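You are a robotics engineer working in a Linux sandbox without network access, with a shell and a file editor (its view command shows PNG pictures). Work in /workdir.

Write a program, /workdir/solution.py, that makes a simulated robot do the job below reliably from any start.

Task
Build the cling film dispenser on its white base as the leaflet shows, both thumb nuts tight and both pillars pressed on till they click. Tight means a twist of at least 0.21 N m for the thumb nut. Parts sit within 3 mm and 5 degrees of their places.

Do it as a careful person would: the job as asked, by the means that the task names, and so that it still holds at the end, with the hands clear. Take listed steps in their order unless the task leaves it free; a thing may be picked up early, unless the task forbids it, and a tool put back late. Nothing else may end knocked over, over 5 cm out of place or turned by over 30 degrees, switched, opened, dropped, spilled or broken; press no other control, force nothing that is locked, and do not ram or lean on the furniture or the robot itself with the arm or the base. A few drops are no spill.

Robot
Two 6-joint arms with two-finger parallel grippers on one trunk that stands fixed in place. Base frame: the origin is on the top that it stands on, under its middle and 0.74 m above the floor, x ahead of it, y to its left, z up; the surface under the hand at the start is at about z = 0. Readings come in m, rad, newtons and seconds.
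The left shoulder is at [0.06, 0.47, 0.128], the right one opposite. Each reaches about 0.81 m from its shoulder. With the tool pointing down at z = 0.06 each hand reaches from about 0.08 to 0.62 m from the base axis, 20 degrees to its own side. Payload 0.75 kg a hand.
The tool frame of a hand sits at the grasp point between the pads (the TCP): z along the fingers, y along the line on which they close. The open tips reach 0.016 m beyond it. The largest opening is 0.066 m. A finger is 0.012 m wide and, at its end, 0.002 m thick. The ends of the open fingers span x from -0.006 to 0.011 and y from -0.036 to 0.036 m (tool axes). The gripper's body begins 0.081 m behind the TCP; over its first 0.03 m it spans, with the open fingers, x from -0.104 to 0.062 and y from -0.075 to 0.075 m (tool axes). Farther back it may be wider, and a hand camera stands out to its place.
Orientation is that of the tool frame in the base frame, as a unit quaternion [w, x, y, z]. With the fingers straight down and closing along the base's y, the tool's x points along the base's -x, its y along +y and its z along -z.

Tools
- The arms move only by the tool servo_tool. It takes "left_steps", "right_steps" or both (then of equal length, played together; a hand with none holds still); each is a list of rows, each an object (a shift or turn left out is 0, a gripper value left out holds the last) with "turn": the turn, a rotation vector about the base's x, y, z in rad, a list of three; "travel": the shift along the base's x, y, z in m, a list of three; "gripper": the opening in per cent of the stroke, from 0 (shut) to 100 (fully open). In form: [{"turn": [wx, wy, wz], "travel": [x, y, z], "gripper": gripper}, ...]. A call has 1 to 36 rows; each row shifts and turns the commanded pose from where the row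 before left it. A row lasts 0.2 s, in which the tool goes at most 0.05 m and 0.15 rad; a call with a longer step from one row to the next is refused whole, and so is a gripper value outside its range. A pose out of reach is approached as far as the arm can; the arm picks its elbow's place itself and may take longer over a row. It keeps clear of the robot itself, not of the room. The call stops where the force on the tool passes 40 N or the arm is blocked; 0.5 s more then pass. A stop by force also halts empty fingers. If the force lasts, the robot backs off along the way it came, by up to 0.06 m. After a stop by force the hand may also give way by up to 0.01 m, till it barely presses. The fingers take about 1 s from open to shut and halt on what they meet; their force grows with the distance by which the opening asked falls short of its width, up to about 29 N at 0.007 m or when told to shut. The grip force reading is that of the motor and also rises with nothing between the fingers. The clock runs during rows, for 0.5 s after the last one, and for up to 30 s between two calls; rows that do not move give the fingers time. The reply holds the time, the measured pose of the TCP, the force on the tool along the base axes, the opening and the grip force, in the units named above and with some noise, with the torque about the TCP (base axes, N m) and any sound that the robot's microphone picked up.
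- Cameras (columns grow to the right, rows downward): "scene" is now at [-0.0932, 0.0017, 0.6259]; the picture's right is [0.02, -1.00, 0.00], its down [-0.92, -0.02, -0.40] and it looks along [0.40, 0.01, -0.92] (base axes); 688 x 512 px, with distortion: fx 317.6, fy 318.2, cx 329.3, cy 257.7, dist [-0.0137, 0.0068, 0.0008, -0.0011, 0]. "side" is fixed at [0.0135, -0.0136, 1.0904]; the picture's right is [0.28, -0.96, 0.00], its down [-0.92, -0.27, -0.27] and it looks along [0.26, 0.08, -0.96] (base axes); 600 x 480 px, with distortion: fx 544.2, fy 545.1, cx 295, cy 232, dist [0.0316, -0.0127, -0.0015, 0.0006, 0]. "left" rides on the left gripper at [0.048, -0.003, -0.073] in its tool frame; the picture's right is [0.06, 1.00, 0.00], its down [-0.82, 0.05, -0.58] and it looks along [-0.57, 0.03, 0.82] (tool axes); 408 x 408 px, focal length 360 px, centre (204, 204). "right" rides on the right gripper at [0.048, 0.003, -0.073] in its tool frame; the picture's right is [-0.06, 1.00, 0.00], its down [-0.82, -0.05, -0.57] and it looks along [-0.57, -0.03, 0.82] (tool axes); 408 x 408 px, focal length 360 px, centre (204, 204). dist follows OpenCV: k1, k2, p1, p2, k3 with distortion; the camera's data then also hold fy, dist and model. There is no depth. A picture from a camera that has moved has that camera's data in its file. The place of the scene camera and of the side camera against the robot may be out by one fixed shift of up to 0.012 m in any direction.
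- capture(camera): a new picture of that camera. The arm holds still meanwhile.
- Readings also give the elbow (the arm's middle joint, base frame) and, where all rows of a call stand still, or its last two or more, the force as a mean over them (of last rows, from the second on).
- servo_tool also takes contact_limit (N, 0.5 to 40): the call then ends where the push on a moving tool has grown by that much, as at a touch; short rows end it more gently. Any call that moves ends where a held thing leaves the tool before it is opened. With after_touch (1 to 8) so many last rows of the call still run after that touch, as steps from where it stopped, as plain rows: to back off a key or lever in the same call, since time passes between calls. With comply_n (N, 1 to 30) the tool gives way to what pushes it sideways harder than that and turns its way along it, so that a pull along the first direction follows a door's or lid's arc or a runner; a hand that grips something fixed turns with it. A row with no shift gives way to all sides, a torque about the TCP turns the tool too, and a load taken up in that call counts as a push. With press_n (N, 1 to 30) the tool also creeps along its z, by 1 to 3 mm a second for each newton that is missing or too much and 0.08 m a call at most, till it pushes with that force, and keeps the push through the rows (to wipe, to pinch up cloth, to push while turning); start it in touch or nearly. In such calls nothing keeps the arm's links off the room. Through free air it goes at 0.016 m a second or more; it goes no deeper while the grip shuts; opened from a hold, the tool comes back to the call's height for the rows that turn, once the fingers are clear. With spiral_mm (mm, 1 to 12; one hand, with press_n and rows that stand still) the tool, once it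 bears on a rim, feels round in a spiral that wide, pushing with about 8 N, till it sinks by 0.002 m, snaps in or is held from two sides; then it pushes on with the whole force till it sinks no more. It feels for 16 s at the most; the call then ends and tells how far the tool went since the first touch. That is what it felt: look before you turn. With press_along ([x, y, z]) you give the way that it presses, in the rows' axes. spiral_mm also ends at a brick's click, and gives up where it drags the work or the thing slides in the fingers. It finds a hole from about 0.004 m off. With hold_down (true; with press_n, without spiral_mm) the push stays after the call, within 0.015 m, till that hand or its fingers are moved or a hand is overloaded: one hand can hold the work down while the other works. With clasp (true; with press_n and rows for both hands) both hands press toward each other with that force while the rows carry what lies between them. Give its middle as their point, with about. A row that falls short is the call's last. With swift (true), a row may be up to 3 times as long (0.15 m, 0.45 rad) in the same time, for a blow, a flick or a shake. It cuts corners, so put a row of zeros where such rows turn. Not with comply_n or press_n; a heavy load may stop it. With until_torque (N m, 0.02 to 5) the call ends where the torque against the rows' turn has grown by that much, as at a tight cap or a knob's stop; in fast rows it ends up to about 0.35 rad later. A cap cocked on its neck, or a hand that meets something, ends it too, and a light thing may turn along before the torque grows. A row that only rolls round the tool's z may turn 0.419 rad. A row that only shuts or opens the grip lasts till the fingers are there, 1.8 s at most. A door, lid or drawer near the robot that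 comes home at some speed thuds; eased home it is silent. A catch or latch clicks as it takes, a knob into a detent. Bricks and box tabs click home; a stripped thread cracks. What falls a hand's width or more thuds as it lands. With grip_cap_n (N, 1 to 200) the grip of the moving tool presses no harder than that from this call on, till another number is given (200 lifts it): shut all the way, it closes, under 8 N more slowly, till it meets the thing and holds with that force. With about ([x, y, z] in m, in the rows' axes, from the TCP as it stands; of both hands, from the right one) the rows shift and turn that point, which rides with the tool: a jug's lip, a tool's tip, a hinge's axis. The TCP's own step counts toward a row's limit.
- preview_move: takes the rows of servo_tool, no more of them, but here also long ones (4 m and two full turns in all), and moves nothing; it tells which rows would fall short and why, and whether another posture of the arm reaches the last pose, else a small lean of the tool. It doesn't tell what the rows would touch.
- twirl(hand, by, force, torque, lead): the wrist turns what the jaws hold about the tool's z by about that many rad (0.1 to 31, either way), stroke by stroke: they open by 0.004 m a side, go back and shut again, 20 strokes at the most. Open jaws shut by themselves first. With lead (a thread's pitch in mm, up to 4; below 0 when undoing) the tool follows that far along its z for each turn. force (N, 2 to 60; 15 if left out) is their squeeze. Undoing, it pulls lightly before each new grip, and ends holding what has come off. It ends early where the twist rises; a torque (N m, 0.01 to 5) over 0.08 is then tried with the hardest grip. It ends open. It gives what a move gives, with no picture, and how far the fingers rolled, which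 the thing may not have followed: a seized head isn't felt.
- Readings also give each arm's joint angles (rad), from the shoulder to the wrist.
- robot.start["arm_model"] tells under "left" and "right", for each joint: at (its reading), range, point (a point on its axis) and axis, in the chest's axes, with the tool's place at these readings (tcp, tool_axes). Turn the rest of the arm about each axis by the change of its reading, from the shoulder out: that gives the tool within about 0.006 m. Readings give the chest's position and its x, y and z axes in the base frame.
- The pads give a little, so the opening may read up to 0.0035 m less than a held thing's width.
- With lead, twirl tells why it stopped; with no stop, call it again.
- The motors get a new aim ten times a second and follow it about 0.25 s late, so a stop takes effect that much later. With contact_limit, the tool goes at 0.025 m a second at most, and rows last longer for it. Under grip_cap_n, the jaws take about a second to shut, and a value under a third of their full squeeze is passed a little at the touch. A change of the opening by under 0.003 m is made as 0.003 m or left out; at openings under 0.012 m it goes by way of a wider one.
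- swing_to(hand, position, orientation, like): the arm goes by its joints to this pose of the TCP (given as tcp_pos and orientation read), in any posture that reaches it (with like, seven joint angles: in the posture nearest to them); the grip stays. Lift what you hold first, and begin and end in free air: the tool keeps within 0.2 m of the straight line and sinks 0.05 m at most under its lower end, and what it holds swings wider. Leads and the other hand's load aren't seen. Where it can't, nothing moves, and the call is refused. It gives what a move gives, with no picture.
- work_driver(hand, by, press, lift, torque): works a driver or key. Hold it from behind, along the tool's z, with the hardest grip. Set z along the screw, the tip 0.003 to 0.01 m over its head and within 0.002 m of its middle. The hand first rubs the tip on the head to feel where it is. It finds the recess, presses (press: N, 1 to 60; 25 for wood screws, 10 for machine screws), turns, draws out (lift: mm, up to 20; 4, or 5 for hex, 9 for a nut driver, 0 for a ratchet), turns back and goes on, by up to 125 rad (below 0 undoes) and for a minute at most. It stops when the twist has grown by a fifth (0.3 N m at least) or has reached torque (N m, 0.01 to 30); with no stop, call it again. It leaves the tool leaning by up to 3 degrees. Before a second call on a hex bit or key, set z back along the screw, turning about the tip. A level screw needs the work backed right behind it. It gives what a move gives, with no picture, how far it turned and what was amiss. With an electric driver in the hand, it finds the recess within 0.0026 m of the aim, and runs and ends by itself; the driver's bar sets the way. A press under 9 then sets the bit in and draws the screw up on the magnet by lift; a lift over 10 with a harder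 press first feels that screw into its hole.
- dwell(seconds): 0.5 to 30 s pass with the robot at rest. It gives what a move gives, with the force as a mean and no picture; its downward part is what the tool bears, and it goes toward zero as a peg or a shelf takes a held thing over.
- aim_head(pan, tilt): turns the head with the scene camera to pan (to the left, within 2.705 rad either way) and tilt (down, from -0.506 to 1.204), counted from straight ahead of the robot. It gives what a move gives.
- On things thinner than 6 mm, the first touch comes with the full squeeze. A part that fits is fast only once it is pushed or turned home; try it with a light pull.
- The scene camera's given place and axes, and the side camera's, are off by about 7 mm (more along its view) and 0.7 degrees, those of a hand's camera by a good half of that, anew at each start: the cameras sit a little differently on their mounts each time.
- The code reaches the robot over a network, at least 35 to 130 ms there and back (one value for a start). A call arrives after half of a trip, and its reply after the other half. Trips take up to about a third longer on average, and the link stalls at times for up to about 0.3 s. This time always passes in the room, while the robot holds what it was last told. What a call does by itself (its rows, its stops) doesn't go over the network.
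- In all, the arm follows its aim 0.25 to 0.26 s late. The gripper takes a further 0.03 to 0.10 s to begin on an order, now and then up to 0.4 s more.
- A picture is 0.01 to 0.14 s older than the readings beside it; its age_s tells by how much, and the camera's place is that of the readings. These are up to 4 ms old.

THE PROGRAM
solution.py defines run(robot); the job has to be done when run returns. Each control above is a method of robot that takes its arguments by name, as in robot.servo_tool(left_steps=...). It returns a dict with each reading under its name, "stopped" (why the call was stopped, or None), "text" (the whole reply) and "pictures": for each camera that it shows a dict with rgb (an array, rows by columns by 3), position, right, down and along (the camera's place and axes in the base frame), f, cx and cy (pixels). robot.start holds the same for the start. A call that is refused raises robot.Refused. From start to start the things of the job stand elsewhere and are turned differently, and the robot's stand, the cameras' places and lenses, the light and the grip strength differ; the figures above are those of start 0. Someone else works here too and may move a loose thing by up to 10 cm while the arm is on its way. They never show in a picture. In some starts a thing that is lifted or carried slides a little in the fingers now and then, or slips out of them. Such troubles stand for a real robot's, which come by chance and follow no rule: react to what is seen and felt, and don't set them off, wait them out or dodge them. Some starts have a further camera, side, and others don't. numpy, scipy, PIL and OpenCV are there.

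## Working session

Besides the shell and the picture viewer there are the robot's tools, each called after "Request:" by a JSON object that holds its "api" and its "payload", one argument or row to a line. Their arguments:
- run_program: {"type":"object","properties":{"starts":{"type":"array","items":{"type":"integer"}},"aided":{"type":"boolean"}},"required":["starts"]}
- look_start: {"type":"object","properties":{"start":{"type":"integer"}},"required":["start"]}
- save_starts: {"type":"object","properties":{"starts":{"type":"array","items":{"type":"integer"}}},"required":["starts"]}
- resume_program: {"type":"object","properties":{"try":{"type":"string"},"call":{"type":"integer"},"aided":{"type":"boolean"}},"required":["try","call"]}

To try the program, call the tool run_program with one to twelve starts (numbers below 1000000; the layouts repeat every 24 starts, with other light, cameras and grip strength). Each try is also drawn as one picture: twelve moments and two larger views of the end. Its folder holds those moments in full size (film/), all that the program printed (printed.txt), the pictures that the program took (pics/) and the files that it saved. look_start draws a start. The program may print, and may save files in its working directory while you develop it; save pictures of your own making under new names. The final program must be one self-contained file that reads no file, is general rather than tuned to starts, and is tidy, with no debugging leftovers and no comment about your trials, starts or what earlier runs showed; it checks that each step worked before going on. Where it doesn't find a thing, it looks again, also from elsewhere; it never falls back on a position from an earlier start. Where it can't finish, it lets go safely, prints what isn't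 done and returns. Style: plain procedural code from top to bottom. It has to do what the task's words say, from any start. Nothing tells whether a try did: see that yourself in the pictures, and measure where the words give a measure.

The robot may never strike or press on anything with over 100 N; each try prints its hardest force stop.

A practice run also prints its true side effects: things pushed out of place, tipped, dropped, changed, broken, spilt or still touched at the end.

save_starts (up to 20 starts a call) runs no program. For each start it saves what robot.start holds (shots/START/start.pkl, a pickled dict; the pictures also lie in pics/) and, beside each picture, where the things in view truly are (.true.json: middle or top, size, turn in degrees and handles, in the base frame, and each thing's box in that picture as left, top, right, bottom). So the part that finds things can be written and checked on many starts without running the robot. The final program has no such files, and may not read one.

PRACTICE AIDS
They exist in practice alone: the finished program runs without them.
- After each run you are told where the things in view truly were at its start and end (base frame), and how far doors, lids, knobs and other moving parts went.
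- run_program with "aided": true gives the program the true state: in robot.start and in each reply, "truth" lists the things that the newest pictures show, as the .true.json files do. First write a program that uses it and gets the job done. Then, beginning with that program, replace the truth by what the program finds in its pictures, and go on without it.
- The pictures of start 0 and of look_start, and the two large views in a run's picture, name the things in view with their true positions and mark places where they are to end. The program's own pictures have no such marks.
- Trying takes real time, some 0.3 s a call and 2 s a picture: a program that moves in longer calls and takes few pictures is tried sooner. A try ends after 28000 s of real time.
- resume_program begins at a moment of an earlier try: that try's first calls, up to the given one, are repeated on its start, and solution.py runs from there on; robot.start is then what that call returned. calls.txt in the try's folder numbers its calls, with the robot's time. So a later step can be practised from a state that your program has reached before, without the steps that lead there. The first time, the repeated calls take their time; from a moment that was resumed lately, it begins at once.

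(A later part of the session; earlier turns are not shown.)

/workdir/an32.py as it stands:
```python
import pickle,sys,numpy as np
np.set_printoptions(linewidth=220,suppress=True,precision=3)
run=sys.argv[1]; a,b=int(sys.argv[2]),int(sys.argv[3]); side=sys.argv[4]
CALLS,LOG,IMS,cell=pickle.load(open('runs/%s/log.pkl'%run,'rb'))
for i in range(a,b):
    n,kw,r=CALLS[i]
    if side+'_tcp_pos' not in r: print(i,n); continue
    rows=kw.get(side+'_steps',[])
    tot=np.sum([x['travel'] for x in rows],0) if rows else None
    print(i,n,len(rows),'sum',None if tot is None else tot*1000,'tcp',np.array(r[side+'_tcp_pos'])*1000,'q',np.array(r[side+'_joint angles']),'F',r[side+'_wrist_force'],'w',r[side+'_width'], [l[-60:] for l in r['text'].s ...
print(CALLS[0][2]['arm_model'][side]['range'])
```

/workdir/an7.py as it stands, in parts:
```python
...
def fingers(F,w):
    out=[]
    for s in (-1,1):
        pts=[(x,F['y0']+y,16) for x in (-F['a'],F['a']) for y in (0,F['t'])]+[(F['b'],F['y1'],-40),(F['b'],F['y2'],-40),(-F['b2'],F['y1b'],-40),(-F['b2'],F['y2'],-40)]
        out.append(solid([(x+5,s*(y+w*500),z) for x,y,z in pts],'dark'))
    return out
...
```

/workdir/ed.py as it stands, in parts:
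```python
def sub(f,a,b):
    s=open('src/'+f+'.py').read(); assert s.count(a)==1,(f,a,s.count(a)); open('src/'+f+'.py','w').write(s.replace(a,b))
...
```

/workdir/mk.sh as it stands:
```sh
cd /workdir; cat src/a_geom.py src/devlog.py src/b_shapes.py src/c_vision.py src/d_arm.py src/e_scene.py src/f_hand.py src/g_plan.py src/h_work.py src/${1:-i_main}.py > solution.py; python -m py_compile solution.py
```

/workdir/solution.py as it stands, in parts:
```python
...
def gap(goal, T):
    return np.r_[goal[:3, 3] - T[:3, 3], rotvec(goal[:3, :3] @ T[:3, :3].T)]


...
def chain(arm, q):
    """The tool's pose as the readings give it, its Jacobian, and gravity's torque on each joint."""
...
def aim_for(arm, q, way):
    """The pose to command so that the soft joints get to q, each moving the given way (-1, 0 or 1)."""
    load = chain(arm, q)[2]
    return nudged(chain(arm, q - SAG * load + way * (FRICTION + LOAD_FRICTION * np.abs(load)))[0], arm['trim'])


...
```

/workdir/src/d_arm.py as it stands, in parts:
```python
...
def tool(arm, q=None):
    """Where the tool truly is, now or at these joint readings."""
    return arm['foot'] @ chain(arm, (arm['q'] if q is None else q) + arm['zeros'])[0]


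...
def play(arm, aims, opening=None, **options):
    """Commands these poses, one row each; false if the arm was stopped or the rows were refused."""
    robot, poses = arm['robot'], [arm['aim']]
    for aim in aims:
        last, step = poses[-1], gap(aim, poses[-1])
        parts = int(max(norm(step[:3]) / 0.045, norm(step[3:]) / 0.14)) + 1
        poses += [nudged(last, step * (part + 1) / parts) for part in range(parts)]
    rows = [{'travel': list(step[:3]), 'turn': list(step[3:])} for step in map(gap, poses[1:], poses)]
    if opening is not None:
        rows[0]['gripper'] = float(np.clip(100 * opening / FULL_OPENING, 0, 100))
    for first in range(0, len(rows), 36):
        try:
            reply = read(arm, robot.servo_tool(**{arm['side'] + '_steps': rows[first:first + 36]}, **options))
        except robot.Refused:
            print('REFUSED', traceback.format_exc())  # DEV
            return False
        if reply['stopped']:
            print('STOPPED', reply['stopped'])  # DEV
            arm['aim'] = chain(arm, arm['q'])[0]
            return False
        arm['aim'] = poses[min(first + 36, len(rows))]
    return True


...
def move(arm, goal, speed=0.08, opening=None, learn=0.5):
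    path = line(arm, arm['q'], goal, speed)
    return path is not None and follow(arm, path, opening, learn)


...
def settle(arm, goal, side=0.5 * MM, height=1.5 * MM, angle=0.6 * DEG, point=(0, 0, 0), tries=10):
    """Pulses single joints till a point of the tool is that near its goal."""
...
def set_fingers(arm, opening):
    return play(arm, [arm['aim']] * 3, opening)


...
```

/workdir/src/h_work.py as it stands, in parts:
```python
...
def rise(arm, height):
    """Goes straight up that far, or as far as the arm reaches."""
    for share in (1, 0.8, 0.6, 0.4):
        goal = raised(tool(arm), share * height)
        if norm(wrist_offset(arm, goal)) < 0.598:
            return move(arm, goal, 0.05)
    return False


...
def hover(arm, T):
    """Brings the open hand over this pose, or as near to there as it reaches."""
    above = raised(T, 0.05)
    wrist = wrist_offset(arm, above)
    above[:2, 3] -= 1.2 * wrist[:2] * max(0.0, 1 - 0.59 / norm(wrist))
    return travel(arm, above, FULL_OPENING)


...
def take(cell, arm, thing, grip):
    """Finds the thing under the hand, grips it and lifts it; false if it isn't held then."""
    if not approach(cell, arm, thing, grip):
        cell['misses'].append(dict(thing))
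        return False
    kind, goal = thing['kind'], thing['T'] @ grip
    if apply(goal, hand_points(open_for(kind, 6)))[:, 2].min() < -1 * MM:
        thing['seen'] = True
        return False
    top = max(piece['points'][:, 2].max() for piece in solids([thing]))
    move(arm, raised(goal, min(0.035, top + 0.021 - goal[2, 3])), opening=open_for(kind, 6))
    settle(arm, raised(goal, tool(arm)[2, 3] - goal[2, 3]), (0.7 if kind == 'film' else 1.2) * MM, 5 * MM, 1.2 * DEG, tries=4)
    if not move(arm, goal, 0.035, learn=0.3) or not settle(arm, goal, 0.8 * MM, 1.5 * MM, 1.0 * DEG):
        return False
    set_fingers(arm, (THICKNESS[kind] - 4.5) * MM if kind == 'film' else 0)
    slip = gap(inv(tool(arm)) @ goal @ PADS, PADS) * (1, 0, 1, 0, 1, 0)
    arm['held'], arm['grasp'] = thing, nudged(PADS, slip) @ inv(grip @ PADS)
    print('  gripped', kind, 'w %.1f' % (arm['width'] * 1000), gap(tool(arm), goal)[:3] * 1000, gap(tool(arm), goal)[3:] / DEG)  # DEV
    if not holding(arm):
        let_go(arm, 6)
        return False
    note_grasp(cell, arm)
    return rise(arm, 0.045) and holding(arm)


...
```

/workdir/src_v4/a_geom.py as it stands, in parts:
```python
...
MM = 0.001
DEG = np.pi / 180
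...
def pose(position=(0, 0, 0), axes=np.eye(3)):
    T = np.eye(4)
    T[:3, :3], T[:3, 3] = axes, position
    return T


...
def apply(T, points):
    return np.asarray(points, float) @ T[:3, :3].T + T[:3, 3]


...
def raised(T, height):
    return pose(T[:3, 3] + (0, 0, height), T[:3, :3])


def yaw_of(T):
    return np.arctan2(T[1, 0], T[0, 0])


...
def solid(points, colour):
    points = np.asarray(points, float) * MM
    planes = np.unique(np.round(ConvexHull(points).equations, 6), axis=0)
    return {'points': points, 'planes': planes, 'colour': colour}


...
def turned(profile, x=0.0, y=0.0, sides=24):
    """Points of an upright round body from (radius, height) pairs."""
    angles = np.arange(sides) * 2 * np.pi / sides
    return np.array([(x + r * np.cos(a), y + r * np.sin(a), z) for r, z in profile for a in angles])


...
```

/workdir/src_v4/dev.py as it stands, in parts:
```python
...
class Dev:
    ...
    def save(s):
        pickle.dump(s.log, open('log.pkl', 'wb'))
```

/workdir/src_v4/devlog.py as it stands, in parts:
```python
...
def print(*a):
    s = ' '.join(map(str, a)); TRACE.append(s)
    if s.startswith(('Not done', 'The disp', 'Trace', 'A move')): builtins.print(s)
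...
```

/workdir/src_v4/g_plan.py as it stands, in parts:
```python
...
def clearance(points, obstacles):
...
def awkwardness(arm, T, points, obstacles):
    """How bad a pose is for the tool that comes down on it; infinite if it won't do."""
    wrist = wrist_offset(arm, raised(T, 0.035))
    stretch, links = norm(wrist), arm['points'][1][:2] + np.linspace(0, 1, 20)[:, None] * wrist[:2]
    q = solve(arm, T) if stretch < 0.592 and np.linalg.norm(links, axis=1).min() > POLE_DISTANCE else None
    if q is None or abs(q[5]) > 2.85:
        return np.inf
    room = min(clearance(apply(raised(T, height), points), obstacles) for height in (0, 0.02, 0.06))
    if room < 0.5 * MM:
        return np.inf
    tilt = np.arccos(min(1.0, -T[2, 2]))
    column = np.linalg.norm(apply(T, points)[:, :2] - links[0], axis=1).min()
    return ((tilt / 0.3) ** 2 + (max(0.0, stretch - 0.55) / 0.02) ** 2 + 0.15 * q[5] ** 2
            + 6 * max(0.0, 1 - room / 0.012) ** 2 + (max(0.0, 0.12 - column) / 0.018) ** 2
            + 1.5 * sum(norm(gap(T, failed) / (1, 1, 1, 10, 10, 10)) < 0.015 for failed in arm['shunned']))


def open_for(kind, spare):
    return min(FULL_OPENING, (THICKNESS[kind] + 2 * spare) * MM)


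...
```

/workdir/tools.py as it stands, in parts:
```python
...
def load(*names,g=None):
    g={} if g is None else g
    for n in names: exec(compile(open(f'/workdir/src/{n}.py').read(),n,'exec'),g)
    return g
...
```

View /workdir/runs/016_start4/film.png

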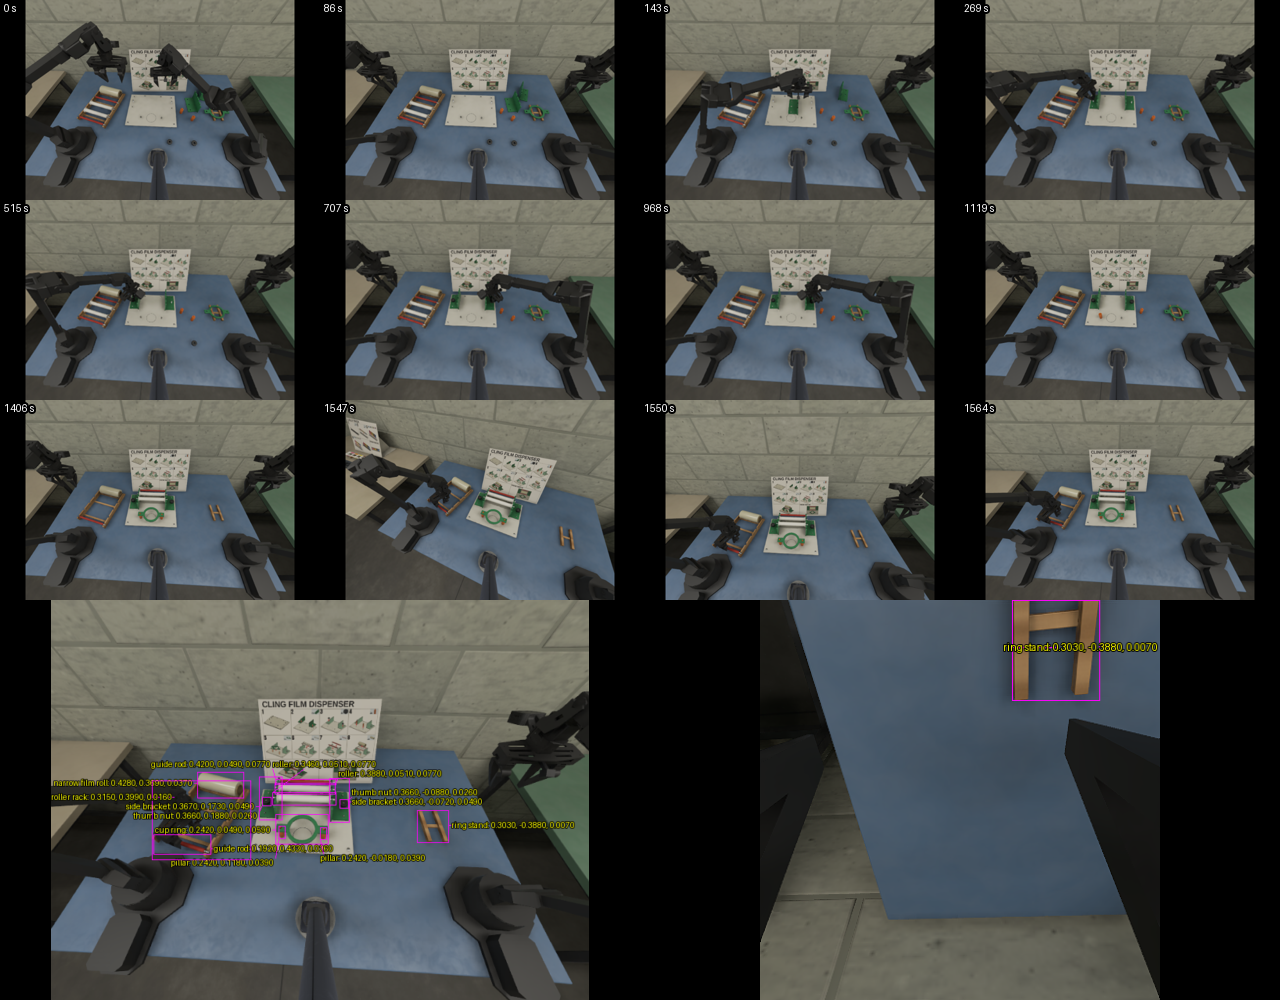

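```bash
cd /workdir && python - <<'E'
from PIL import Image
import glob
fs=['runs/016_start4/film/08_1406s.png','runs/016_start4/film/09_1547s.png','runs/016_start4/film/10_1550s.png','runs/016_start4/film/11_1564s.png']
ims=[Image.open(f) for f in fs]
print([i.size for i in ims])
boxes=[(40,220,300,480),(40,150,300,410),(40,250,300,510),(40,220,300,480)]
W=Image.new('RGB',(1300,1300))
for k,(i,b) in enumerate(zip(ims,boxes)):
    W.paste(i.crop(b).resize((650,650),Image.LANCZOS).point(lambda v:min(255,int(255*(v/255)**0.6))),((k%2)*650,(k//2)*650))
W.save('v/a.png')
E
python an32.py 016_start4 722 756 left | cut -c1-260
```

```text
[(640, 400), (640, 400), (640, 400), (640, 400)]
722 servo_tool 3 sum [-0.903  0.306 -1.625] tcp [192.2 437.1  42.4] q [ 0.45  -0.195  0.     2.545 -0.148  1.215  1.85 ] F [0.8, -1.0, 1.8] w 0.0252 ["would meet the robot's body; short by 0.011 m and 0.035 rad)"]
723 servo_tool 12 sum [-4.226  3.006 67.184] tcp [190.3 438.2  48.2] q [ 0.449 -0.202  0.     2.532 -0.147  1.255  1.855] F [4.0, -1.5, -6.5] w 0.0249 ["m would meet the robot's body; short by 0.007 m and 0.0 rad)"]
724 servo_tool 3 sum [0. 0. 0.] tcp [205.9 434.5  50.3] q [ 0.44  -0.206  0.     2.506 -0.159  1.225  1.881] F [26.4, -6.2, -13.5] w 0.0602 []
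725 servo_tool 34 sum [105.912  43.042 157.995] tcp [211.8 431.3  29.8] q [ 0.44  -0.122  0.     2.515 -0.164  1.131  1.887] F [-0.5, 0.9, 1.9] w 0.0619 [' after the stop); the commanded pose is now the measured one']
726 capture
727 servo_tool 36 sum [-18.527 -13.742  64.626] tcp [211.8 431.1  29.5] q [ 0.442 -0.127  0.     2.52  -0.164  1.126  1.892] F [-1.0, 0.7, -1.0] w 0.0622 ["m would meet the robot's body; short by 0.014 m and 0.0 rad)", ' after the stop); the commanded pose is 
728 servo_tool 14 sum [ -4.763  -0.883 -36.13 ] tcp [212.  431.1  28.6] q [ 0.445 -0.124  0.     2.52  -0.168  1.122  1.897] F [-1.2, -0.4, 4.7] w 0.0596 ["would meet the robot's body; short by 0.029 m and 0.017 rad)", ' after the stop); the commanded pose is 
729 servo_tool 3 sum [0. 0. 0.] tcp [212.2 430.7  30.3] q [ 0.445 -0.133  0.     2.52  -0.166  1.124  1.894] F [2.5, -1.4, -2.8] w 0.0658 []
730 servo_tool 36 sum [ 76.648  49.116 127.971] tcp [214.3 429.9  28.6] q [ 0.447 -0.133  0.     2.522 -0.171  1.107  1.902] F [-0.1, 0.0, -1.6] w 0.0616 ["rm would meet the robot's body; short by 0.01 m and 0.0 rad)", ' after the stop); the commanded pose is 
731 capture
732 servo_tool 36 sum [-20.365 -14.308  65.644] tcp [214.  429.7  28.6] q [ 0.45  -0.136  0.     2.525 -0.173  1.103  1.904] F [-0.1, 0.5, -1.5] w 0.0622 ["m would meet the robot's body; short by 0.014 m and 0.0 rad)", ' after the stop); the commanded pose is 
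733 servo_tool 14 sum [ -4.722  -0.883 -36.091] tcp [214.7 429.8  27.8] q [ 0.447 -0.138  0.     2.529 -0.173  1.096  1.899] F [-1.8, -1.1, 3.9] w 0.0594 [" would meet the robot's body; short by 0.03 m and 0.017 rad)", ' after the stop); the commanded pose is 
734 servo_tool 3 sum [0. 0. 0.] tcp [213.6 430.4  29. ] q [ 0.447 -0.141  0.     2.529 -0.171  1.103  1.899] F [1.4, -0.6, -1.3] w 0.0658 []
735 servo_tool 36 sum [ 73.959  50.313 128.743] tcp [214.  430.3  28. ] q [ 0.449 -0.148  0.     2.536 -0.175  1.089  1.908] F [0.5, -0.3, 4.2] w 0.0638 ["m would meet the robot's body; short by 0.014 m and 0.0 rad)", ' after the stop); the commanded pose is n
736 capture
737 aim_head 0 sum None tcp [214.5 430.2  27.7] q [ 0.449 -0.147  0.     2.534 -0.176  1.087  1.908] F [-3.9, 0.9, 2.2] w 0.0608 []
738 capture
739 aim_head 0 sum None tcp [214.5 430.1  27.7] q [ 0.449 -0.145  0.     2.534 -0.176  1.087  1.908] F [-2.7, -0.1, 2.3] w 0.0608 []
740 capture
741 aim_head 0 sum None tcp [214.8 430.   27.8] q [ 0.449 -0.145  0.     2.534 -0.176  1.087  1.908] F [-2.7, 1.5, 1.4] w 0.0608 []
742 capture
743 aim_head 0 sum None tcp [214.9 430.   27.8] q [ 0.449 -0.145  0.     2.534 -0.176  1.087  1.908] F [-1.9, 0.9, 1.4] w 0.061 []
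744 capture
745 servo_tool 22 sum [-19.864  37.157   3.063] tcp [213.8 430.4  28.1] q [ 0.449 -0.15   0.     2.538 -0.175  1.087  1.908] F [-2.4, 0.4, -0.9] w 0.0616 ["m would meet the robot's body; short by 0.017 m and 0.0 rad)", ' after the stop); the commanded pose is 
746 servo_tool 14 sum [ -4.696  -0.868 -36.095] tcp [215.1 429.9  27.2] q [ 0.449 -0.148  0.     2.538 -0.178  1.079  1.909] F [5.0, -1.3, 0.4] w 0.058 ["would meet the robot's body; short by 0.031 m and 0.017 rad)", ' after the stop); the commanded pose is no
747 servo_tool 3 sum [0. 0. 0.] tcp [213.  430.5  27.9] q [ 0.45  -0.15   0.     2.539 -0.176  1.091  1.906] F [-6.4, 1.0, 11.6] w 0.0638 []
748 servo_tool 36 sum [ 73.454  50.243 129.474] tcp [212.6 430.6  27.8] q [ 0.454 -0.154  0.     2.543 -0.178  1.086  1.911] F [-5.2, 0.4, 13.5] w 0.0641 ["m would meet the robot's body; short by 0.016 m and 0.0 rad)", ' after the stop); the commanded pose is 
749 capture
750 servo_tool 36 sum [-19.    -15.393  66.472] tcp [212.2 430.5  27.8] q [ 0.456 -0.155  0.     2.545 -0.18   1.087  1.915] F [3.4, -0.2, 0.9] w 0.0624 ["m would meet the robot's body; short by 0.018 m and 0.0 rad)", ' after the stop); the commanded pose is n
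751 servo_tool 14 sum [ -4.704  -0.874 -36.115] tcp [213.6 430.5  27.1] q [ 0.45  -0.154  0.     2.545 -0.18   1.079  1.908] F [-2.0, 0.0, 3.8] w 0.0591 ["m would meet the robot's body; short by 0.004 m and 0.0 rad)", ' after the stop); the commanded pose is n
752 servo_tool 3 sum [0. 0. 0.] tcp [213.7 430.3  28.5] q [ 0.454 -0.162  0.     2.545 -0.18   1.082  1.908] F [2.1, -1.7, -2.8] w 0.0658 []
753 servo_tool 36 sum [ 75.015  49.461 129.456] tcp [215.1 429.7  27.2] q [ 0.456 -0.166  0.     2.552 -0.185  1.061  1.916] F [-1.7, 0.8, -0.8] w 0.0627 ["m would meet the robot's body; short by 0.015 m and 0.0 rad)", ' after the stop); the commanded pose is Traceback (most recent call last):
  File "/workdir/an32.py", line 6, in <module>
    n,kw,r=CALLS[i]
           ~~~~~^^^
IndexError: list index out of range
```

View /workdir/v/a.png

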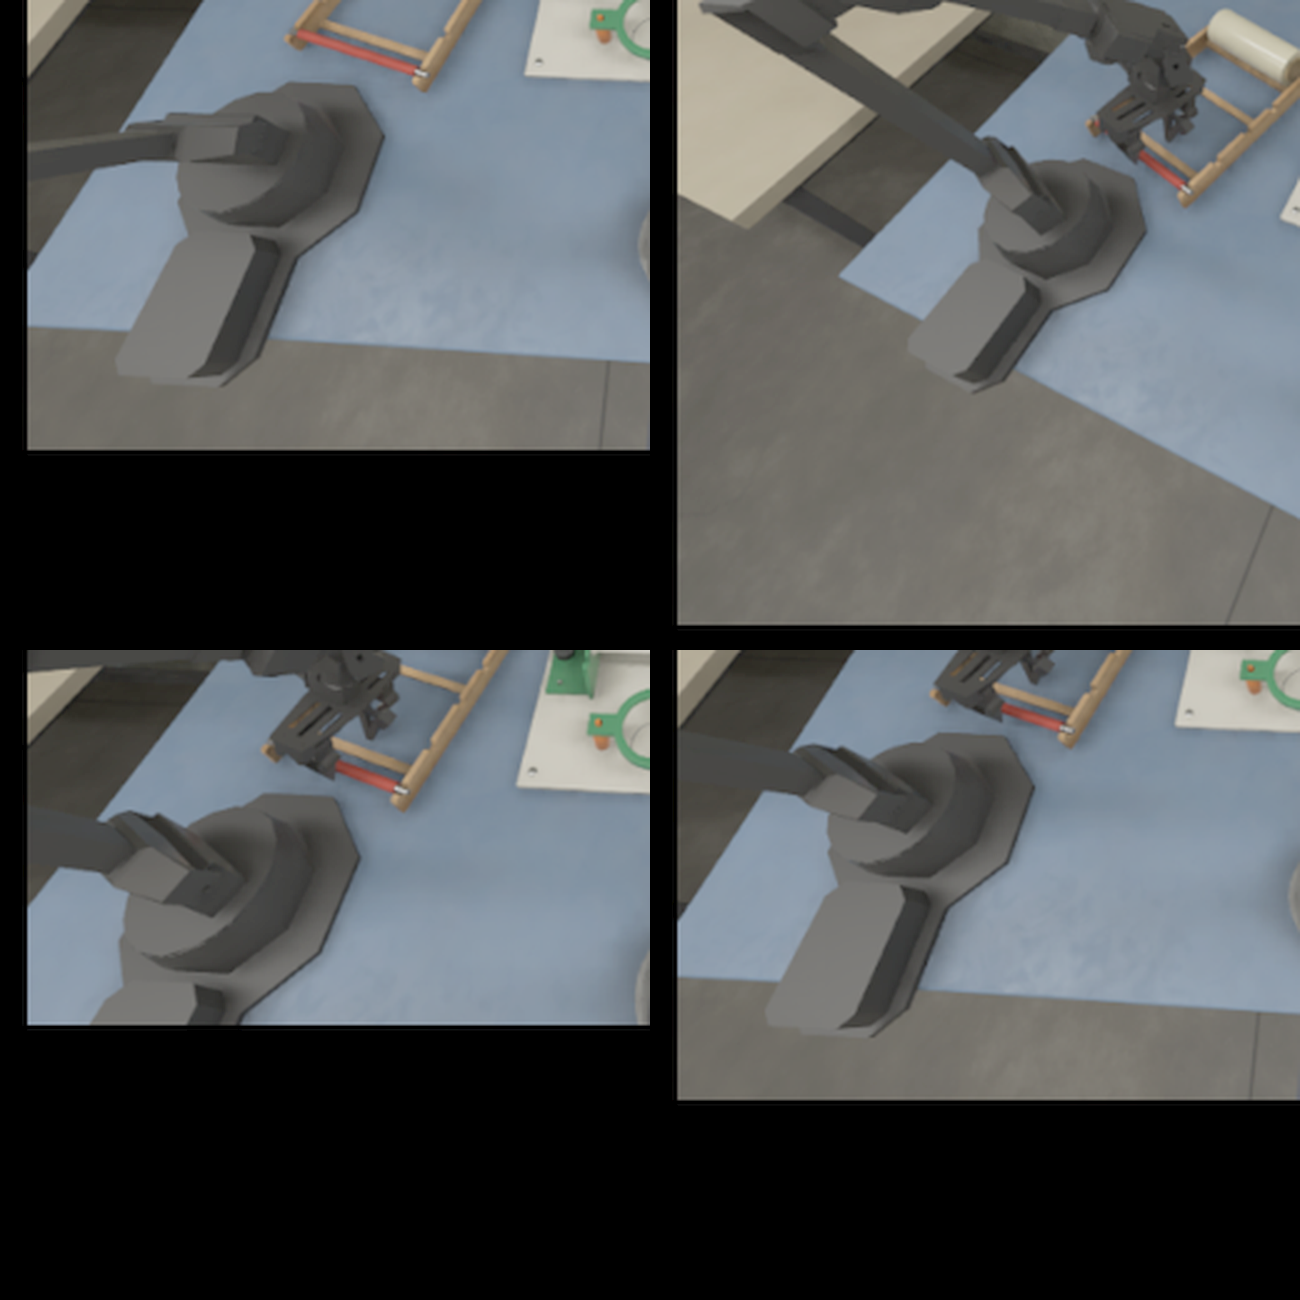

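```bash
cd /workdir && cat > an33.py <<'E'
import json,glob,numpy as np,pickle
np.set_printoptions(linewidth=220,suppress=True,precision=1)
for s in range(24):
    fs=glob.glob('shots/%d/**/*scene*.true.json'%s,recursive=True)
    t=json.load(open(fs[0])); t=t if isinstance(t,list) else t.get('things',t)
    out=[]
    for o in t:
        if 'centre' not in o: continue
        c=np.array(o['centre'][:2])
        d=min(np.hypot(*(c-(0.06,0.47))),np.hypot(*(c-(0.06,-0.47))))
        if d<0.215: out.append('%s %.3f (%.3f,%.3f) yaw %d'%(o['name'],d,*c,o['yaw']))
    print(s,out)
for r in ['016_start2','016_start9','016_start12','016_start14','016_start19']:
    CALLS,LOG,IMS,cell=pickle.load(open('runs/%s/log.pkl'%r,'rb'))
    for side in ('left','right'):
        T=np.array([l[6] for l in LOG if l[0]=='follow' and l[1]==side])*1000
        print(r,side,'rms',np.sqrt((T**2).mean(0)),'max',np.abs(T).max(0))
E
python an33.py; grep -h "spigot\|   press\|snap" runs/016_start*/trace.txt | cut -c1-100 | head -90
```

```text
0 ['cup ring 0.200 (0.195,-0.322) yaw -72', 'ring stand 0.200 (0.195,-0.322) yaw -72']
1 ['cup ring 0.182 (0.241,-0.492) yaw -113', 'thumb nut 0.195 (0.127,-0.287) yaw -88', 'pillar 0.214 (0.245,-0.363) yaw -83', 'ring stand 0.182 (0.241,-0.492) yaw -113']
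2 []
3 ['cup ring 0.188 (0.222,-0.374) yaw -68', 'ring stand 0.188 (0.222,-0.374) yaw -68']
4 ['roller 0.200 (0.252,0.415) yaw -105', 'guide rod 0.144 (0.198,0.429) yaw -105']
5 []
6 ['cup ring 0.209 (0.268,-0.485) yaw -81', 'thumb nut 0.200 (0.212,-0.340) yaw -82', 'ring stand 0.209 (0.268,-0.485) yaw -81']
7 ['guide rod 0.202 (0.262,0.464) yaw -121']
8 ['guide rod 0.203 (0.250,0.398) yaw -108']
9 ['cup ring 0.204 (0.240,-0.374) yaw -87', 'guide rod 0.215 (0.240,0.353) yaw -69', 'ring stand 0.204 (0.240,-0.374) yaw -87']
10 ['cup ring 0.194 (0.169,-0.309) yaw -76', 'ring stand 0.194 (0.169,-0.309) yaw -76']
11 ['cup ring 0.214 (0.258,-0.388) yaw -76', 'ring stand 0.214 (0.258,-0.388) yaw -76']
12 ['cup ring 0.185 (0.244,-0.447) yaw -123', 'ring stand 0.185 (0.244,-0.447) yaw -123']
13 ['cup ring 0.198 (0.229,-0.366) yaw -86', 'guide rod 0.205 (0.263,0.443) yaw -117', 'ring stand 0.198 (0.229,-0.366) yaw -86']
14 []
15 ['cup ring 0.196 (0.239,-0.390) yaw -55', 'ring stand 0.196 (0.239,-0.390) yaw -55']
16 ['cup ring 0.194 (0.250,-0.507) yaw -104', 'thumb nut 0.187 (0.089,-0.285) yaw -58', 'pillar 0.179 (0.135,-0.308) yaw -91', 'ring stand 0.194 (0.250,-0.507) yaw -104']
17 ['cup ring 0.186 (0.246,-0.471) yaw -95', 'thumb nut 0.196 (0.107,-0.280) yaw -81', 'ring stand 0.186 (0.246,-0.471) yaw -95']
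18 ['thumb nut 0.195 (0.192,-0.327) yaw -102']
19 ['guide rod 0.206 (0.254,0.402) yaw -87']
20 ['cup ring 0.194 (0.203,-0.339) yaw -92', 'ring stand 0.194 (0.203,-0.339) yaw -92']
21 ['cup ring 0.197 (0.246,-0.404) yaw -105', 'ring stand 0.197 (0.246,-0.404) yaw -105']
22 ['cup ring 0.197 (0.205,-0.337) yaw -93', 'ring stand 0.197 (0.205,-0.337) yaw -93']
23 ['cup ring 0.196 (0.245,-0.405) yaw -110', 'guide rod 0.180 (0.230,0.412) yaw -104', 'ring stand 0.196 (0.245,-0.405) yaw -110']
016_start2 left rms [ 2.3  2.   4.2  6.7  5.9 14.1] max [ 5.   4.1  7.3 14.4 14.2 24.9]
016_start2 right rms [ 1.   1.3  5.5  7.5 12.6 18.2] max [ 3.3  3.2 10.  18.9 34.5 41.8]
016_start9 left rms [ 1.6  0.8  4.9  6.1  7.1 21.3] max [ 3.4  1.6  8.4 14.1 13.9 31.4]
016_start9 right rms [1.1 1.1 4.1 6.2 9.3 7. ] max [ 2.8  4.1  9.  17.  23.8 20.9]
016_start12 left rms [ 1.9  1.7  5.4 14.5  6.5 18.5] max [ 3.4  3.2  8.7 25.4 15.8 29.1]
016_start12 right rms [ 1.6  1.6  4.4  4.6 11.1 12.4] max [ 3.9  4.2  9.6 15.1 23.7 28.4]
016_start14 left rms [ 1.9  1.5  4.1  6.8  8.7 18. ] max [ 3.7  3.6 10.3 14.1 20.  32. ]
016_start14 right rms [ 1.6  2.3  5.   7.2 14.3 16.3] max [ 3.8  4.5  9.3 18.3 33.7 36.7]
016_start19 left rms [ 1.2  2.2  4.5  8.8 10.  18.6] max [ 2.8  4.5  7.6 17.  17.5 30.5]
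016_start19 right rms [ 2.   1.5  5.   6.  12.1  9.3] max [ 5.5  3.8  9.9 15.4 27.6 23.7]
  spigot w 6.8 [-0.04  0.03 -0.09]
   press [ 0.14 -0.04 -0.14] [-1.6, 2.6, 6.7] 4
   press [ 0.11 -0.15 -0.35] [1.6, -3.4, 13.6] 7
   press [ 0.11 -0.15 -0.35] [0.0, -1.2, 14.7] 10
   press [-0.   -0.15 -0.44] [-0.5, 1.1, 18.4] 13
   >> 491 servo_tool ['heard: snap']
   press [-0.28  0.13 -1.94] [1.5, -4.2, 21.1] 16
  spigot w 6.6 [ 0.    0.19 -0.27]
   press [ 0.02 -0.04 -0.27] [1.2, 0.6, 8.6] 4
   press [ 0.04 -0.09 -0.29] [1.3, 2.0, 13.1] 7
   press [ 0.06 -0.04 -0.43] [2.1, 2.4, 17.4] 10
   press [ 0.03 -0.19 -0.43] [0.1, 1.4, 20.6] 13
   >> 526 servo_tool ['heard: snap']
   press [ 0.21 -0.3  -1.75] [2.8, 3.6, 20.3] 16
  spigot w 6.6 [0.14 0.26 0.49]
   press [-0.15 -0.24 -0.33] [-2.0, 0.9, 8.4] 4
   press [-0.35 -0.32 -0.43] [0.5, -3.9, 13.9] 7
   press [-0.43 -0.33 -0.44] [0.6, -3.6, 16.2] 10
   press [-0.68 -0.35 -0.52] [1.4, -1.7, 18.7] 13
   press [-0.76  0.05 -1.44] [-0.4, -3.2, 20.8] 16
   >> 538 servo_tool ['heard: snap']
   press [-0.74  0.47 -3.4 ] [2.5, -5.1, 19.7] 19
  spigot w 6.6 [ 0.24 -0.09  0.71]
   press [-0.1   0.05 -0.24] [-2.2, -3.4, 10.4] 4
   press [-0.31  0.18 -0.38] [-0.3, -0.8, 14.6] 7
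   press [-0.32  0.25 -0.37] [-0.2, -2.0, 16.9] 10
   press [-0.34  0.46 -0.44] [-0.9, -5.8, 18.8] 13
   press [-0.69 -0.46 -2.48] [-2.1, -5.3, 19.6] 16
   >> 581 servo_tool ['heard: snap']
   press [-0.4  -0.38 -3.41] [2.2, 2.8, 24.0] 19
  spigot w 6.7 [ 0.45 -0.43  1.34]
   press [ 0.06  0.22 -0.34] [-1.4, 1.2, 6.5] 4
   press [-0.36  0.3  -0.47] [-0.5, 0.1, 9.5] 7
   press [-0.31  0.19 -0.61] [1.2, -3.6, 16.8] 10
   >> 529 servo_tool ['heard: snap']
   press [-0.49  0.1  -1.59] [2.5, -6.8, 18.2] 13
  spigot w 6.7 [-0.13  0.12  0.13]
   press [-0.09 -0.02 -0.33] [1.4, 1.9, 11.4] 4
   press [-0.05 -0.2  -0.43] [0.2, -1.4, 12.0] 7
   >> 565 servo_tool ['heard: snap']
   press [-0.33 -0.37 -1.42] [-0.7, -2.1, 13.7] 10
  spigot w 6.7 [ 0.57 -0.29  0.07]
   press [-0.31 -0.24 -0.32] [0.3, -1.0, 9.1] 4
   press [-0.38 -0.1  -0.44] [-0.2, -1.0, 13.0] 7
   press [-0.94 -0.47 -0.51] [1.5, -2.1, 18.8] 10
   press [-0.81 -0.48 -0.57] [1.7, -0.7, 19.1] 13
   press [-0.9  -0.52 -0.79] [0.3, 0.0, 20.6] 16
   >> 493 servo_tool ['heard: snap']
   press [-0.88  0.06 -3.24] [0.4, -1.2, 20.0] 19
  spigot w 6.7 [0.25 0.04 0.26]
   press [-0.23  0.11 -0.4 ] [-0.6, -0.9, 7.0] 4
   press [-0.72  0.15 -0.57] [2.5, 8.1, 14.6] 7
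   >> 531 servo_tool ['heard: snap']
   press [-0.97  0.04 -1.73] [1.9, 6.0, 14.5] 10
  spigot w 6.7 [ 0.19 -0.26  0.77]
   press [-0.62 -0.62 -0.29] [0.1, 0.6, 10.9] 4
   press [-0.52 -0.75 -0.39] [-1.7, 3.5, 12.9] 7
   press [-0.56 -0.73 -0.52] [1.2, -3.1, 18.3] 10
   press [-0.51 -0.84 -0.64] [0.0, -0.5, 18.7] 13
   press [-0.56 -0.49 -1.17] [-0.5, -0.5, 20.0] 16
   >> 509 servo_tool ['heard: snap']
   press [-0.62  0.   -3.85] [2.7, -4.4, 24.7] 19
  spigot w 6.7 [ 0.26  0.13 -0.4 ]
   press [-0.   -0.09 -0.18] [2.1, 4.2, 10.4] 4
   press [-0.12 -0.25 -0.29] [2.1, 5.9, 14.9] 7
   press [-0.5  -0.76 -0.4 ] [2.6, 6.5, 17.7] 10
   press [-0.98 -1.65 -0.88] [-2.9, -2.8, 17.6] 13
   >> 545 servo_tool ['heard: snap']
   press [-0.61 -0.7  -2.45] [2.0, 5.0, 20.0] 16
  spigot w 6.5 [ 0.58 -0.11 -0.39]
   press [ 0.13  0.22 -0.26] [1.1, -2.9, 10.2] 4
   press [-0.1   0.18 -0.35] [0.0, 0.7, 13.2] 7
   press [-0.1   0.26 -0.44] [1.3, -3.1, 15.9] 10
   >> 507 servo_tool ['heard: snap']
   press [-0.32 -0.13 -1.41] [2.1, -5.1, 19.4] 13
  spigot w 6.7 [ 0.22  0.2  -1.17]
   press [-0.1   0.04 -0.57] [-1.9, -4.0, 6.8] 4
   press [-0.11  0.02 -0.74] [1.5, 3.1, 12.4] 7
   press [-0.02 -0.05 -0.74] [1.1, 4.9, 15.1] 10
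   >> 547 servo_tool ['heard: snap']
   press [-0.22  0.08 -1.71] [2.3, 6.5, 19.0] 13
```

```bash
cd /workdir && grep -l "out of reach" runs/01[3-6]*/trace.txt runs/01[0-3]*/printed.txt; cat > an33.py <<'E'
import json,glob,numpy as np,pickle
np.set_printoptions(linewidth=220,suppress=True,precision=1)
for r in ['016_start2','016_start9','016_start12','016_start14','016_start19']:
    CALLS,LOG,IMS,cell=pickle.load(open('runs/%s/log.pkl'%r,'rb'))
    for side in ('left','right'):
        T=np.array([l[6] for l in LOG if l[0]=='follow' and l[1]==side])*1000
        n=len(T)
        print(r,side,n,'first',T[3:25].mean(0),'last',T[-25:].mean(0))
E
python an33.py; grep -n "pole" src/*.py an14.py | grep -v "^src/dev\|^src/exp\|models_dev"
```

```text
runs/014_start4/trace.txt
runs/016_start4/trace.txt
runs/012_start0/printed.txt
runs/012_start1/printed.txt
016_start2 left 137 first [-0.1 -0.4  1.4 -2.6 -0.5 -0.1] last [ -2.9   3.1  -5.8   3.5   1.2 -18.5]
016_start2 right 113 first [ 0.3 -0.   1.8  0.4 -0.7 -1.6] last [ -1.6  -2.   -9.1 -13.8  15.6 -33.7]
016_start9 left 156 first [ 0.7 -0.5  0.7 -1.8 -0.9 -0.7] last [ -2.5   0.3  -5.5   7.9   8.9 -28.7]
016_start9 right 104 first [ 0.7  0.3  0.3 -0.2 -0.  -0.3] last [ -1.7  -1.9  -8.  -11.2  17.8 -12.4]
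016_start12 left 145 first [-0.6  0.2  0.6 -1.5 -0.4 -0.2] last [ -2.8   2.2  -7.4  21.2   8.5 -25.6]
016_start12 right 124 first [-0.4  0.9  0.3  1.8 -0.6  0.4] last [ -3.   -3.   -8.4  -6.7  16.1 -24. ]
016_start14 left 137 first [-0.1 -0.4  0.9 -0.7 -0.7 -1.2] last [ -2.3   2.8  -5.9   7.4   7.9 -26.4]
016_start14 right 114 first [-0.6  0.5  1.3  5.1 -2.   0.3] last [ -2.   -3.   -8.6  -8.5  20.6 -31.5]
016_start19 left 137 first [-0.4 -0.2  1.2 -1.8 -2.7 -0.3] last [ -1.1   3.8  -6.   13.3  13.1 -27.4]
016_start19 right 123 first [-0.5 -0.5 -0.2 -0.1 -0.  -0.2] last [ -2.9  -2.4  -9.1 -11.1  19.7 -18.3]
src/b_shapes.py:53:    """The feet of the two arms and of the camera pole, in the robot's frame."""
src/b_shapes.py:71:    'pole': [solid(turned([(34, 0), (34, 400)], sides=12), 'dark')],
src/d_arm.py:175:    """The pose at cruising height, drawn into easy reach; tucked, also away from the leaflet and the pole."""
src/g_plan.py:91:    kind, obstacles = thing['kind'], around(cell, thing) + SHAPES['pole']
```

```bash
cd /workdir && cat > an34.py <<'E'
import numpy as np,pickle
import solution as S
np.set_printoptions(linewidth=220,suppress=True,precision=1)
for r in ['016_start2','016_start9','016_start12','016_start14','016_start19']:
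    CALLS,LOG,IMS,cell=pickle.load(open('runs/%s/log.pkl'%r,'rb'))
    for i,(n,kw,rep) in enumerate(CALLS):
        if rep.get('stopped'):
            side='left' if 'left_steps' in kw else 'right'
            arm=cell['arms'][side]; arm['trim']=np.zeros(6)
            q=np.array(rep[side+'_joint angles'])[S.JOINTS]
            T=np.array([l[6] for l in LOG if l[0]=='follow' and l[1]==side])*1000
            print(r,side,'sag',S.gap(S.aim_for(arm,q,0),S.chain(arm,q)[0])*1000,'trim change',T[-25:].mean(0)-T[3:25].mean(0))
E
python an34.py
```

```text
016_start2 left sag [  2.7  -2.5   8.5 -15.5 -17.    0. ] trim change [ -2.8   3.5  -7.2   6.1   1.8 -18.4]
016_start2 right sag [  2.2   2.9  11.6  21.1 -16.5  -0.2] trim change [ -1.8  -1.9 -10.9 -14.3  16.3 -32.1]
016_start9 left sag [  2.7  -2.5   8.6 -15.6 -16.9  -0. ] trim change [ -3.2   0.8  -6.3   9.7   9.7 -28. ]
016_start9 right sag [  2.3   2.9  11.5  20.7 -16.7  -0.3] trim change [ -2.4  -2.2  -8.3 -11.   17.8 -12.1]
016_start12 left sag [  2.5  -2.7  10.  -18.3 -16.9  -0. ] trim change [ -2.2   2.1  -8.   22.7   8.9 -25.4]
016_start12 right sag [  2.5   2.7   9.9  18.1 -17.   -0.1] trim change [ -2.7  -3.9  -8.7  -8.5  16.7 -24.3]
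016_start14 left sag [  2.7  -2.4   8.6 -15.5 -17.1   0.1] trim change [ -2.2   3.2  -6.8   8.1   8.6 -25.3]
016_start14 right sag [  2.4   2.9  11.7  21.  -16.8   0.3] trim change [ -1.3  -3.5  -9.8 -13.6  22.6 -31.9]
016_start19 left sag [  2.7  -2.5   8.5 -15.6 -16.9   0.1] trim change [ -0.6   4.1  -7.2  15.   15.8 -27.1]
016_start19 right sag [  2.3   2.9  11.6  20.8 -16.8   0.1] trim change [ -2.4  -2.   -8.9 -11.1  19.7 -18.2]
```

```bash
cd /workdir && cp -r src src_v5 && cat ed.py && python - <<'E'
from ed import *
sub('d_arm', """        if reply['stopped']:
            print('STOPPED', reply['stopped'])  # DEV
            arm['aim'] = chain(arm, arm['q'])[0]
            return False
""", """        if reply['stopped'] or 'out of reach' in reply['text']:
            print('STOPPED', reply['stopped'])  # DEV
            # The robot has put its command back to where the arm is.
            arm['trim'] = np.zeros(6)
            arm['aim'] = aim_for(arm, arm['q'], 0)
            return False
""")
E
grep -n "STOPPED" -A5 src/d_arm.py
```

```text
def sub(f,a,b):
    s=open('src/'+f+'.py').read(); assert s.count(a)==1,(f,a,s.count(a)); open('src/'+f+'.py','w').write(s.replace(a,b))
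def cut(f,a,b,new):
    s=open('src/'+f+'.py').read(); i=s.index(a); j=s.index(b,i) if b else len(s); open('src/'+f+'.py','w').write(s[:i]+new+s[j:])
130:            print('STOPPED', reply['stopped'])  # DEV
131-            # The robot has put its command back to where the arm is.
132-            arm['trim'] = np.zeros(6)
133-            arm['aim'] = aim_for(arm, arm['q'], 0)
134-            return False
135-        arm['aim'] = poses[min(first + 36, len(rows))]
```

```bash
cd /workdir && python - <<'E'
from ed import *
sub('a_geom', """def yaw_of(T):""", '''def backed(T, height):
    """A tool's pose raised by that height without any shift along the line on which its fingers close."""
    way = (0, 0, 1) - T[2, 1] * T[:3, 1]
    return pose(T[:3, 3] + height * way / way[2], T[:3, :3])


def yaw_of(T):''')
sub('b_shapes', """    'pole': [solid(turned([(34, 0), (34, 400)], sides=12), 'dark')],
""", """    'keep clear': [solid(turned([(radius, 0), (radius, top)], x, y), 'dark')
                   for x, y, radius, top in ((0, 0, 34, 400), (60, -470, 112, 90), (60, 470, 112, 90))],
""")
sub('g_plan', "SHAPES['pole']", "SHAPES['keep clear']")
sub('g_plan', """    room = min(clearance(apply(raised(T, height), points), obstacles) for height in (0, 0.02, 0.06))
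""", """    room = min(clearance(apply(stage, points), obstacles) for stage in (T, raised(T, 0.02), raised(T, 0.06), backed(T, 0.04)))
""")
sub('h_work', '''    """Goes straight up that far, or as far as the arm reaches."""
    for share in (1, 0.8, 0.6, 0.4):
        goal = raised(tool(arm), share * height)
''', '''    """Goes up that far, or as far as the arm reaches; an empty hand backs off along its fingers."""
    for share in (1, 0.8, 0.6, 0.4):
        goal = raised(tool(arm), share * height) if arm['held'] else backed(tool(arm), share * height)
''')
sub('h_work', "    above = raised(T, 0.05)\n", "    above = backed(T, 0.05)\n")
sub('h_work', """    move(arm, raised(goal, min(0.035, top + 0.021 - goal[2, 3])), opening=open_for(kind, 6))
    settle(arm, raised(goal, tool(arm)[2, 3] - goal[2, 3]), (0.7 if kind == 'film' else 1.2) * MM, 5 * MM, 1.2 * DEG, tries=4)
""", """    if not set_fingers(arm, open_for(kind, 6)) or not move(arm, backed(goal, min(0.035, top + 0.021 - goal[2, 3]))):
        return False
    settle(arm, backed(goal, tool(arm)[2, 3] - goal[2, 3]), (0.7 if kind == 'film' else 1.2) * MM, 5 * MM, 1.2 * DEG, tries=4)
""")
E
bash mk.sh; cat an14.py; time python an14.py 4 23 1 16
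```

```text
from tools import *
import time
V=load('a_geom','b_shapes','c_vision','d_arm','e_scene','f_hand','g_plan','h_work','i_main',g={'LOG':[]}); globals().update(V)
np.set_printoptions(linewidth=220,suppress=True,precision=2)
NM={'side bracket':'bracket','cup ring':'ring','thumb nut':'nut','guide rod':'rod','narrow film roll':'film'}
class R: pass
def make_cell(i):
    st=pickle.load(open(f'shots/{i}/start.pkl','rb')); p=st['pictures']['scene']
    B,E,W=find_base(p); v=make_view(p,stated_pose(p)@E,W)
    r=R(); r.start=st
    things=[{'kind':'robot','T':np.eye(4)},{'kind':'base','T':B},{'kind':'leaflet','T':find_leaflet(v,B)}]
    for t in truth(i):
        k=NM.get(t['name'],t['name'])
        if k not in COUNTS: continue
        c=t['centre']; yaw=t['yaw']*DEG
        if k=='bracket': continue
        things.append({'kind':k,'T':flat(c[0],c[1],REST_HEIGHT[k]*MM,yaw)})
    cell={'base':B,'things':things,'misses':[],'arms':{s:make_arm(r,s) for s in('left','right')}}
    things+=find_things(cell,v,'bracket')
    return cell
if __name__=='__main__':
  for i in map(int,sys.argv[1:]):
    cell=make_cell(i); B=cell['base']; o='%d (%d,%d,%d) '%(i,*(B[:2,3]*1000),yaw_of(B)/DEG); t0=time.time()
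    for name,kind,seat in job_steps():
        o+=kind[:3]+' '
        for k in range(3):
            p=choose(cell,kind,B@seat)
            if p is None: o+='NONE|'; break
            o+='%s%.0f/%d'%(p['arm']['side'][0],p['cost'],round(np.arcsin(p['grip'][0,2]*np.sign(-p['grip'][0,0]))/DEG))+('o' if (kind=='rod' and p['grip'][0,3]<-.02) or (kind=='ring' and p['grip'][0,3]>0) else '')
            p['thing']['T']=p['end']; p['thing']['seen']=True
            if p['relay']: o+='>'
            else: p['thing']['built']=True; o+='|'; break
    print(o,'%.0fs'%(time.time()-t0),flush=True)
4 (314,41,0) bra r1/10>l1/10|bra NONE|nut l3/-12|nut r0/0|pil r4/24|pil r0/0|rin r2/-8|rol l1/0|rol l1/0|rod l5/10|rod l5/0|fil l1/10| 7s
23 (315,47,0) bra r1/10>l1/10|bra r1/10|nut r2/0>l4/0|nut r2/0|pil r4/24|pil r0/0|rin r3/8|rol l1/0|rol l1/0|rod l5/10|rod l3/0|fil l1/0| 10s
1 (298,-45,0) bra r7/20|bra r0/0|nut r2/0>l4/0|nut r2/0|pil r0/0|pil r0/0|rin r4/8|rol l3/10|rol l2/10|rod l12/20o|rod l3/10|fil l5/20| 11s
16 (309,-56,0) bra r6/20|bra r0/0|nut r2/0>l4/0|nut r3/0|pil r0/0|pil r1/-12|rin r3/8|rol l4/20|rol l3/10|rod l14/28|rod l4/10|fil l6/20| 11s
real	0m51.777s
user	0m51.846s
sys	0m0.112s
```

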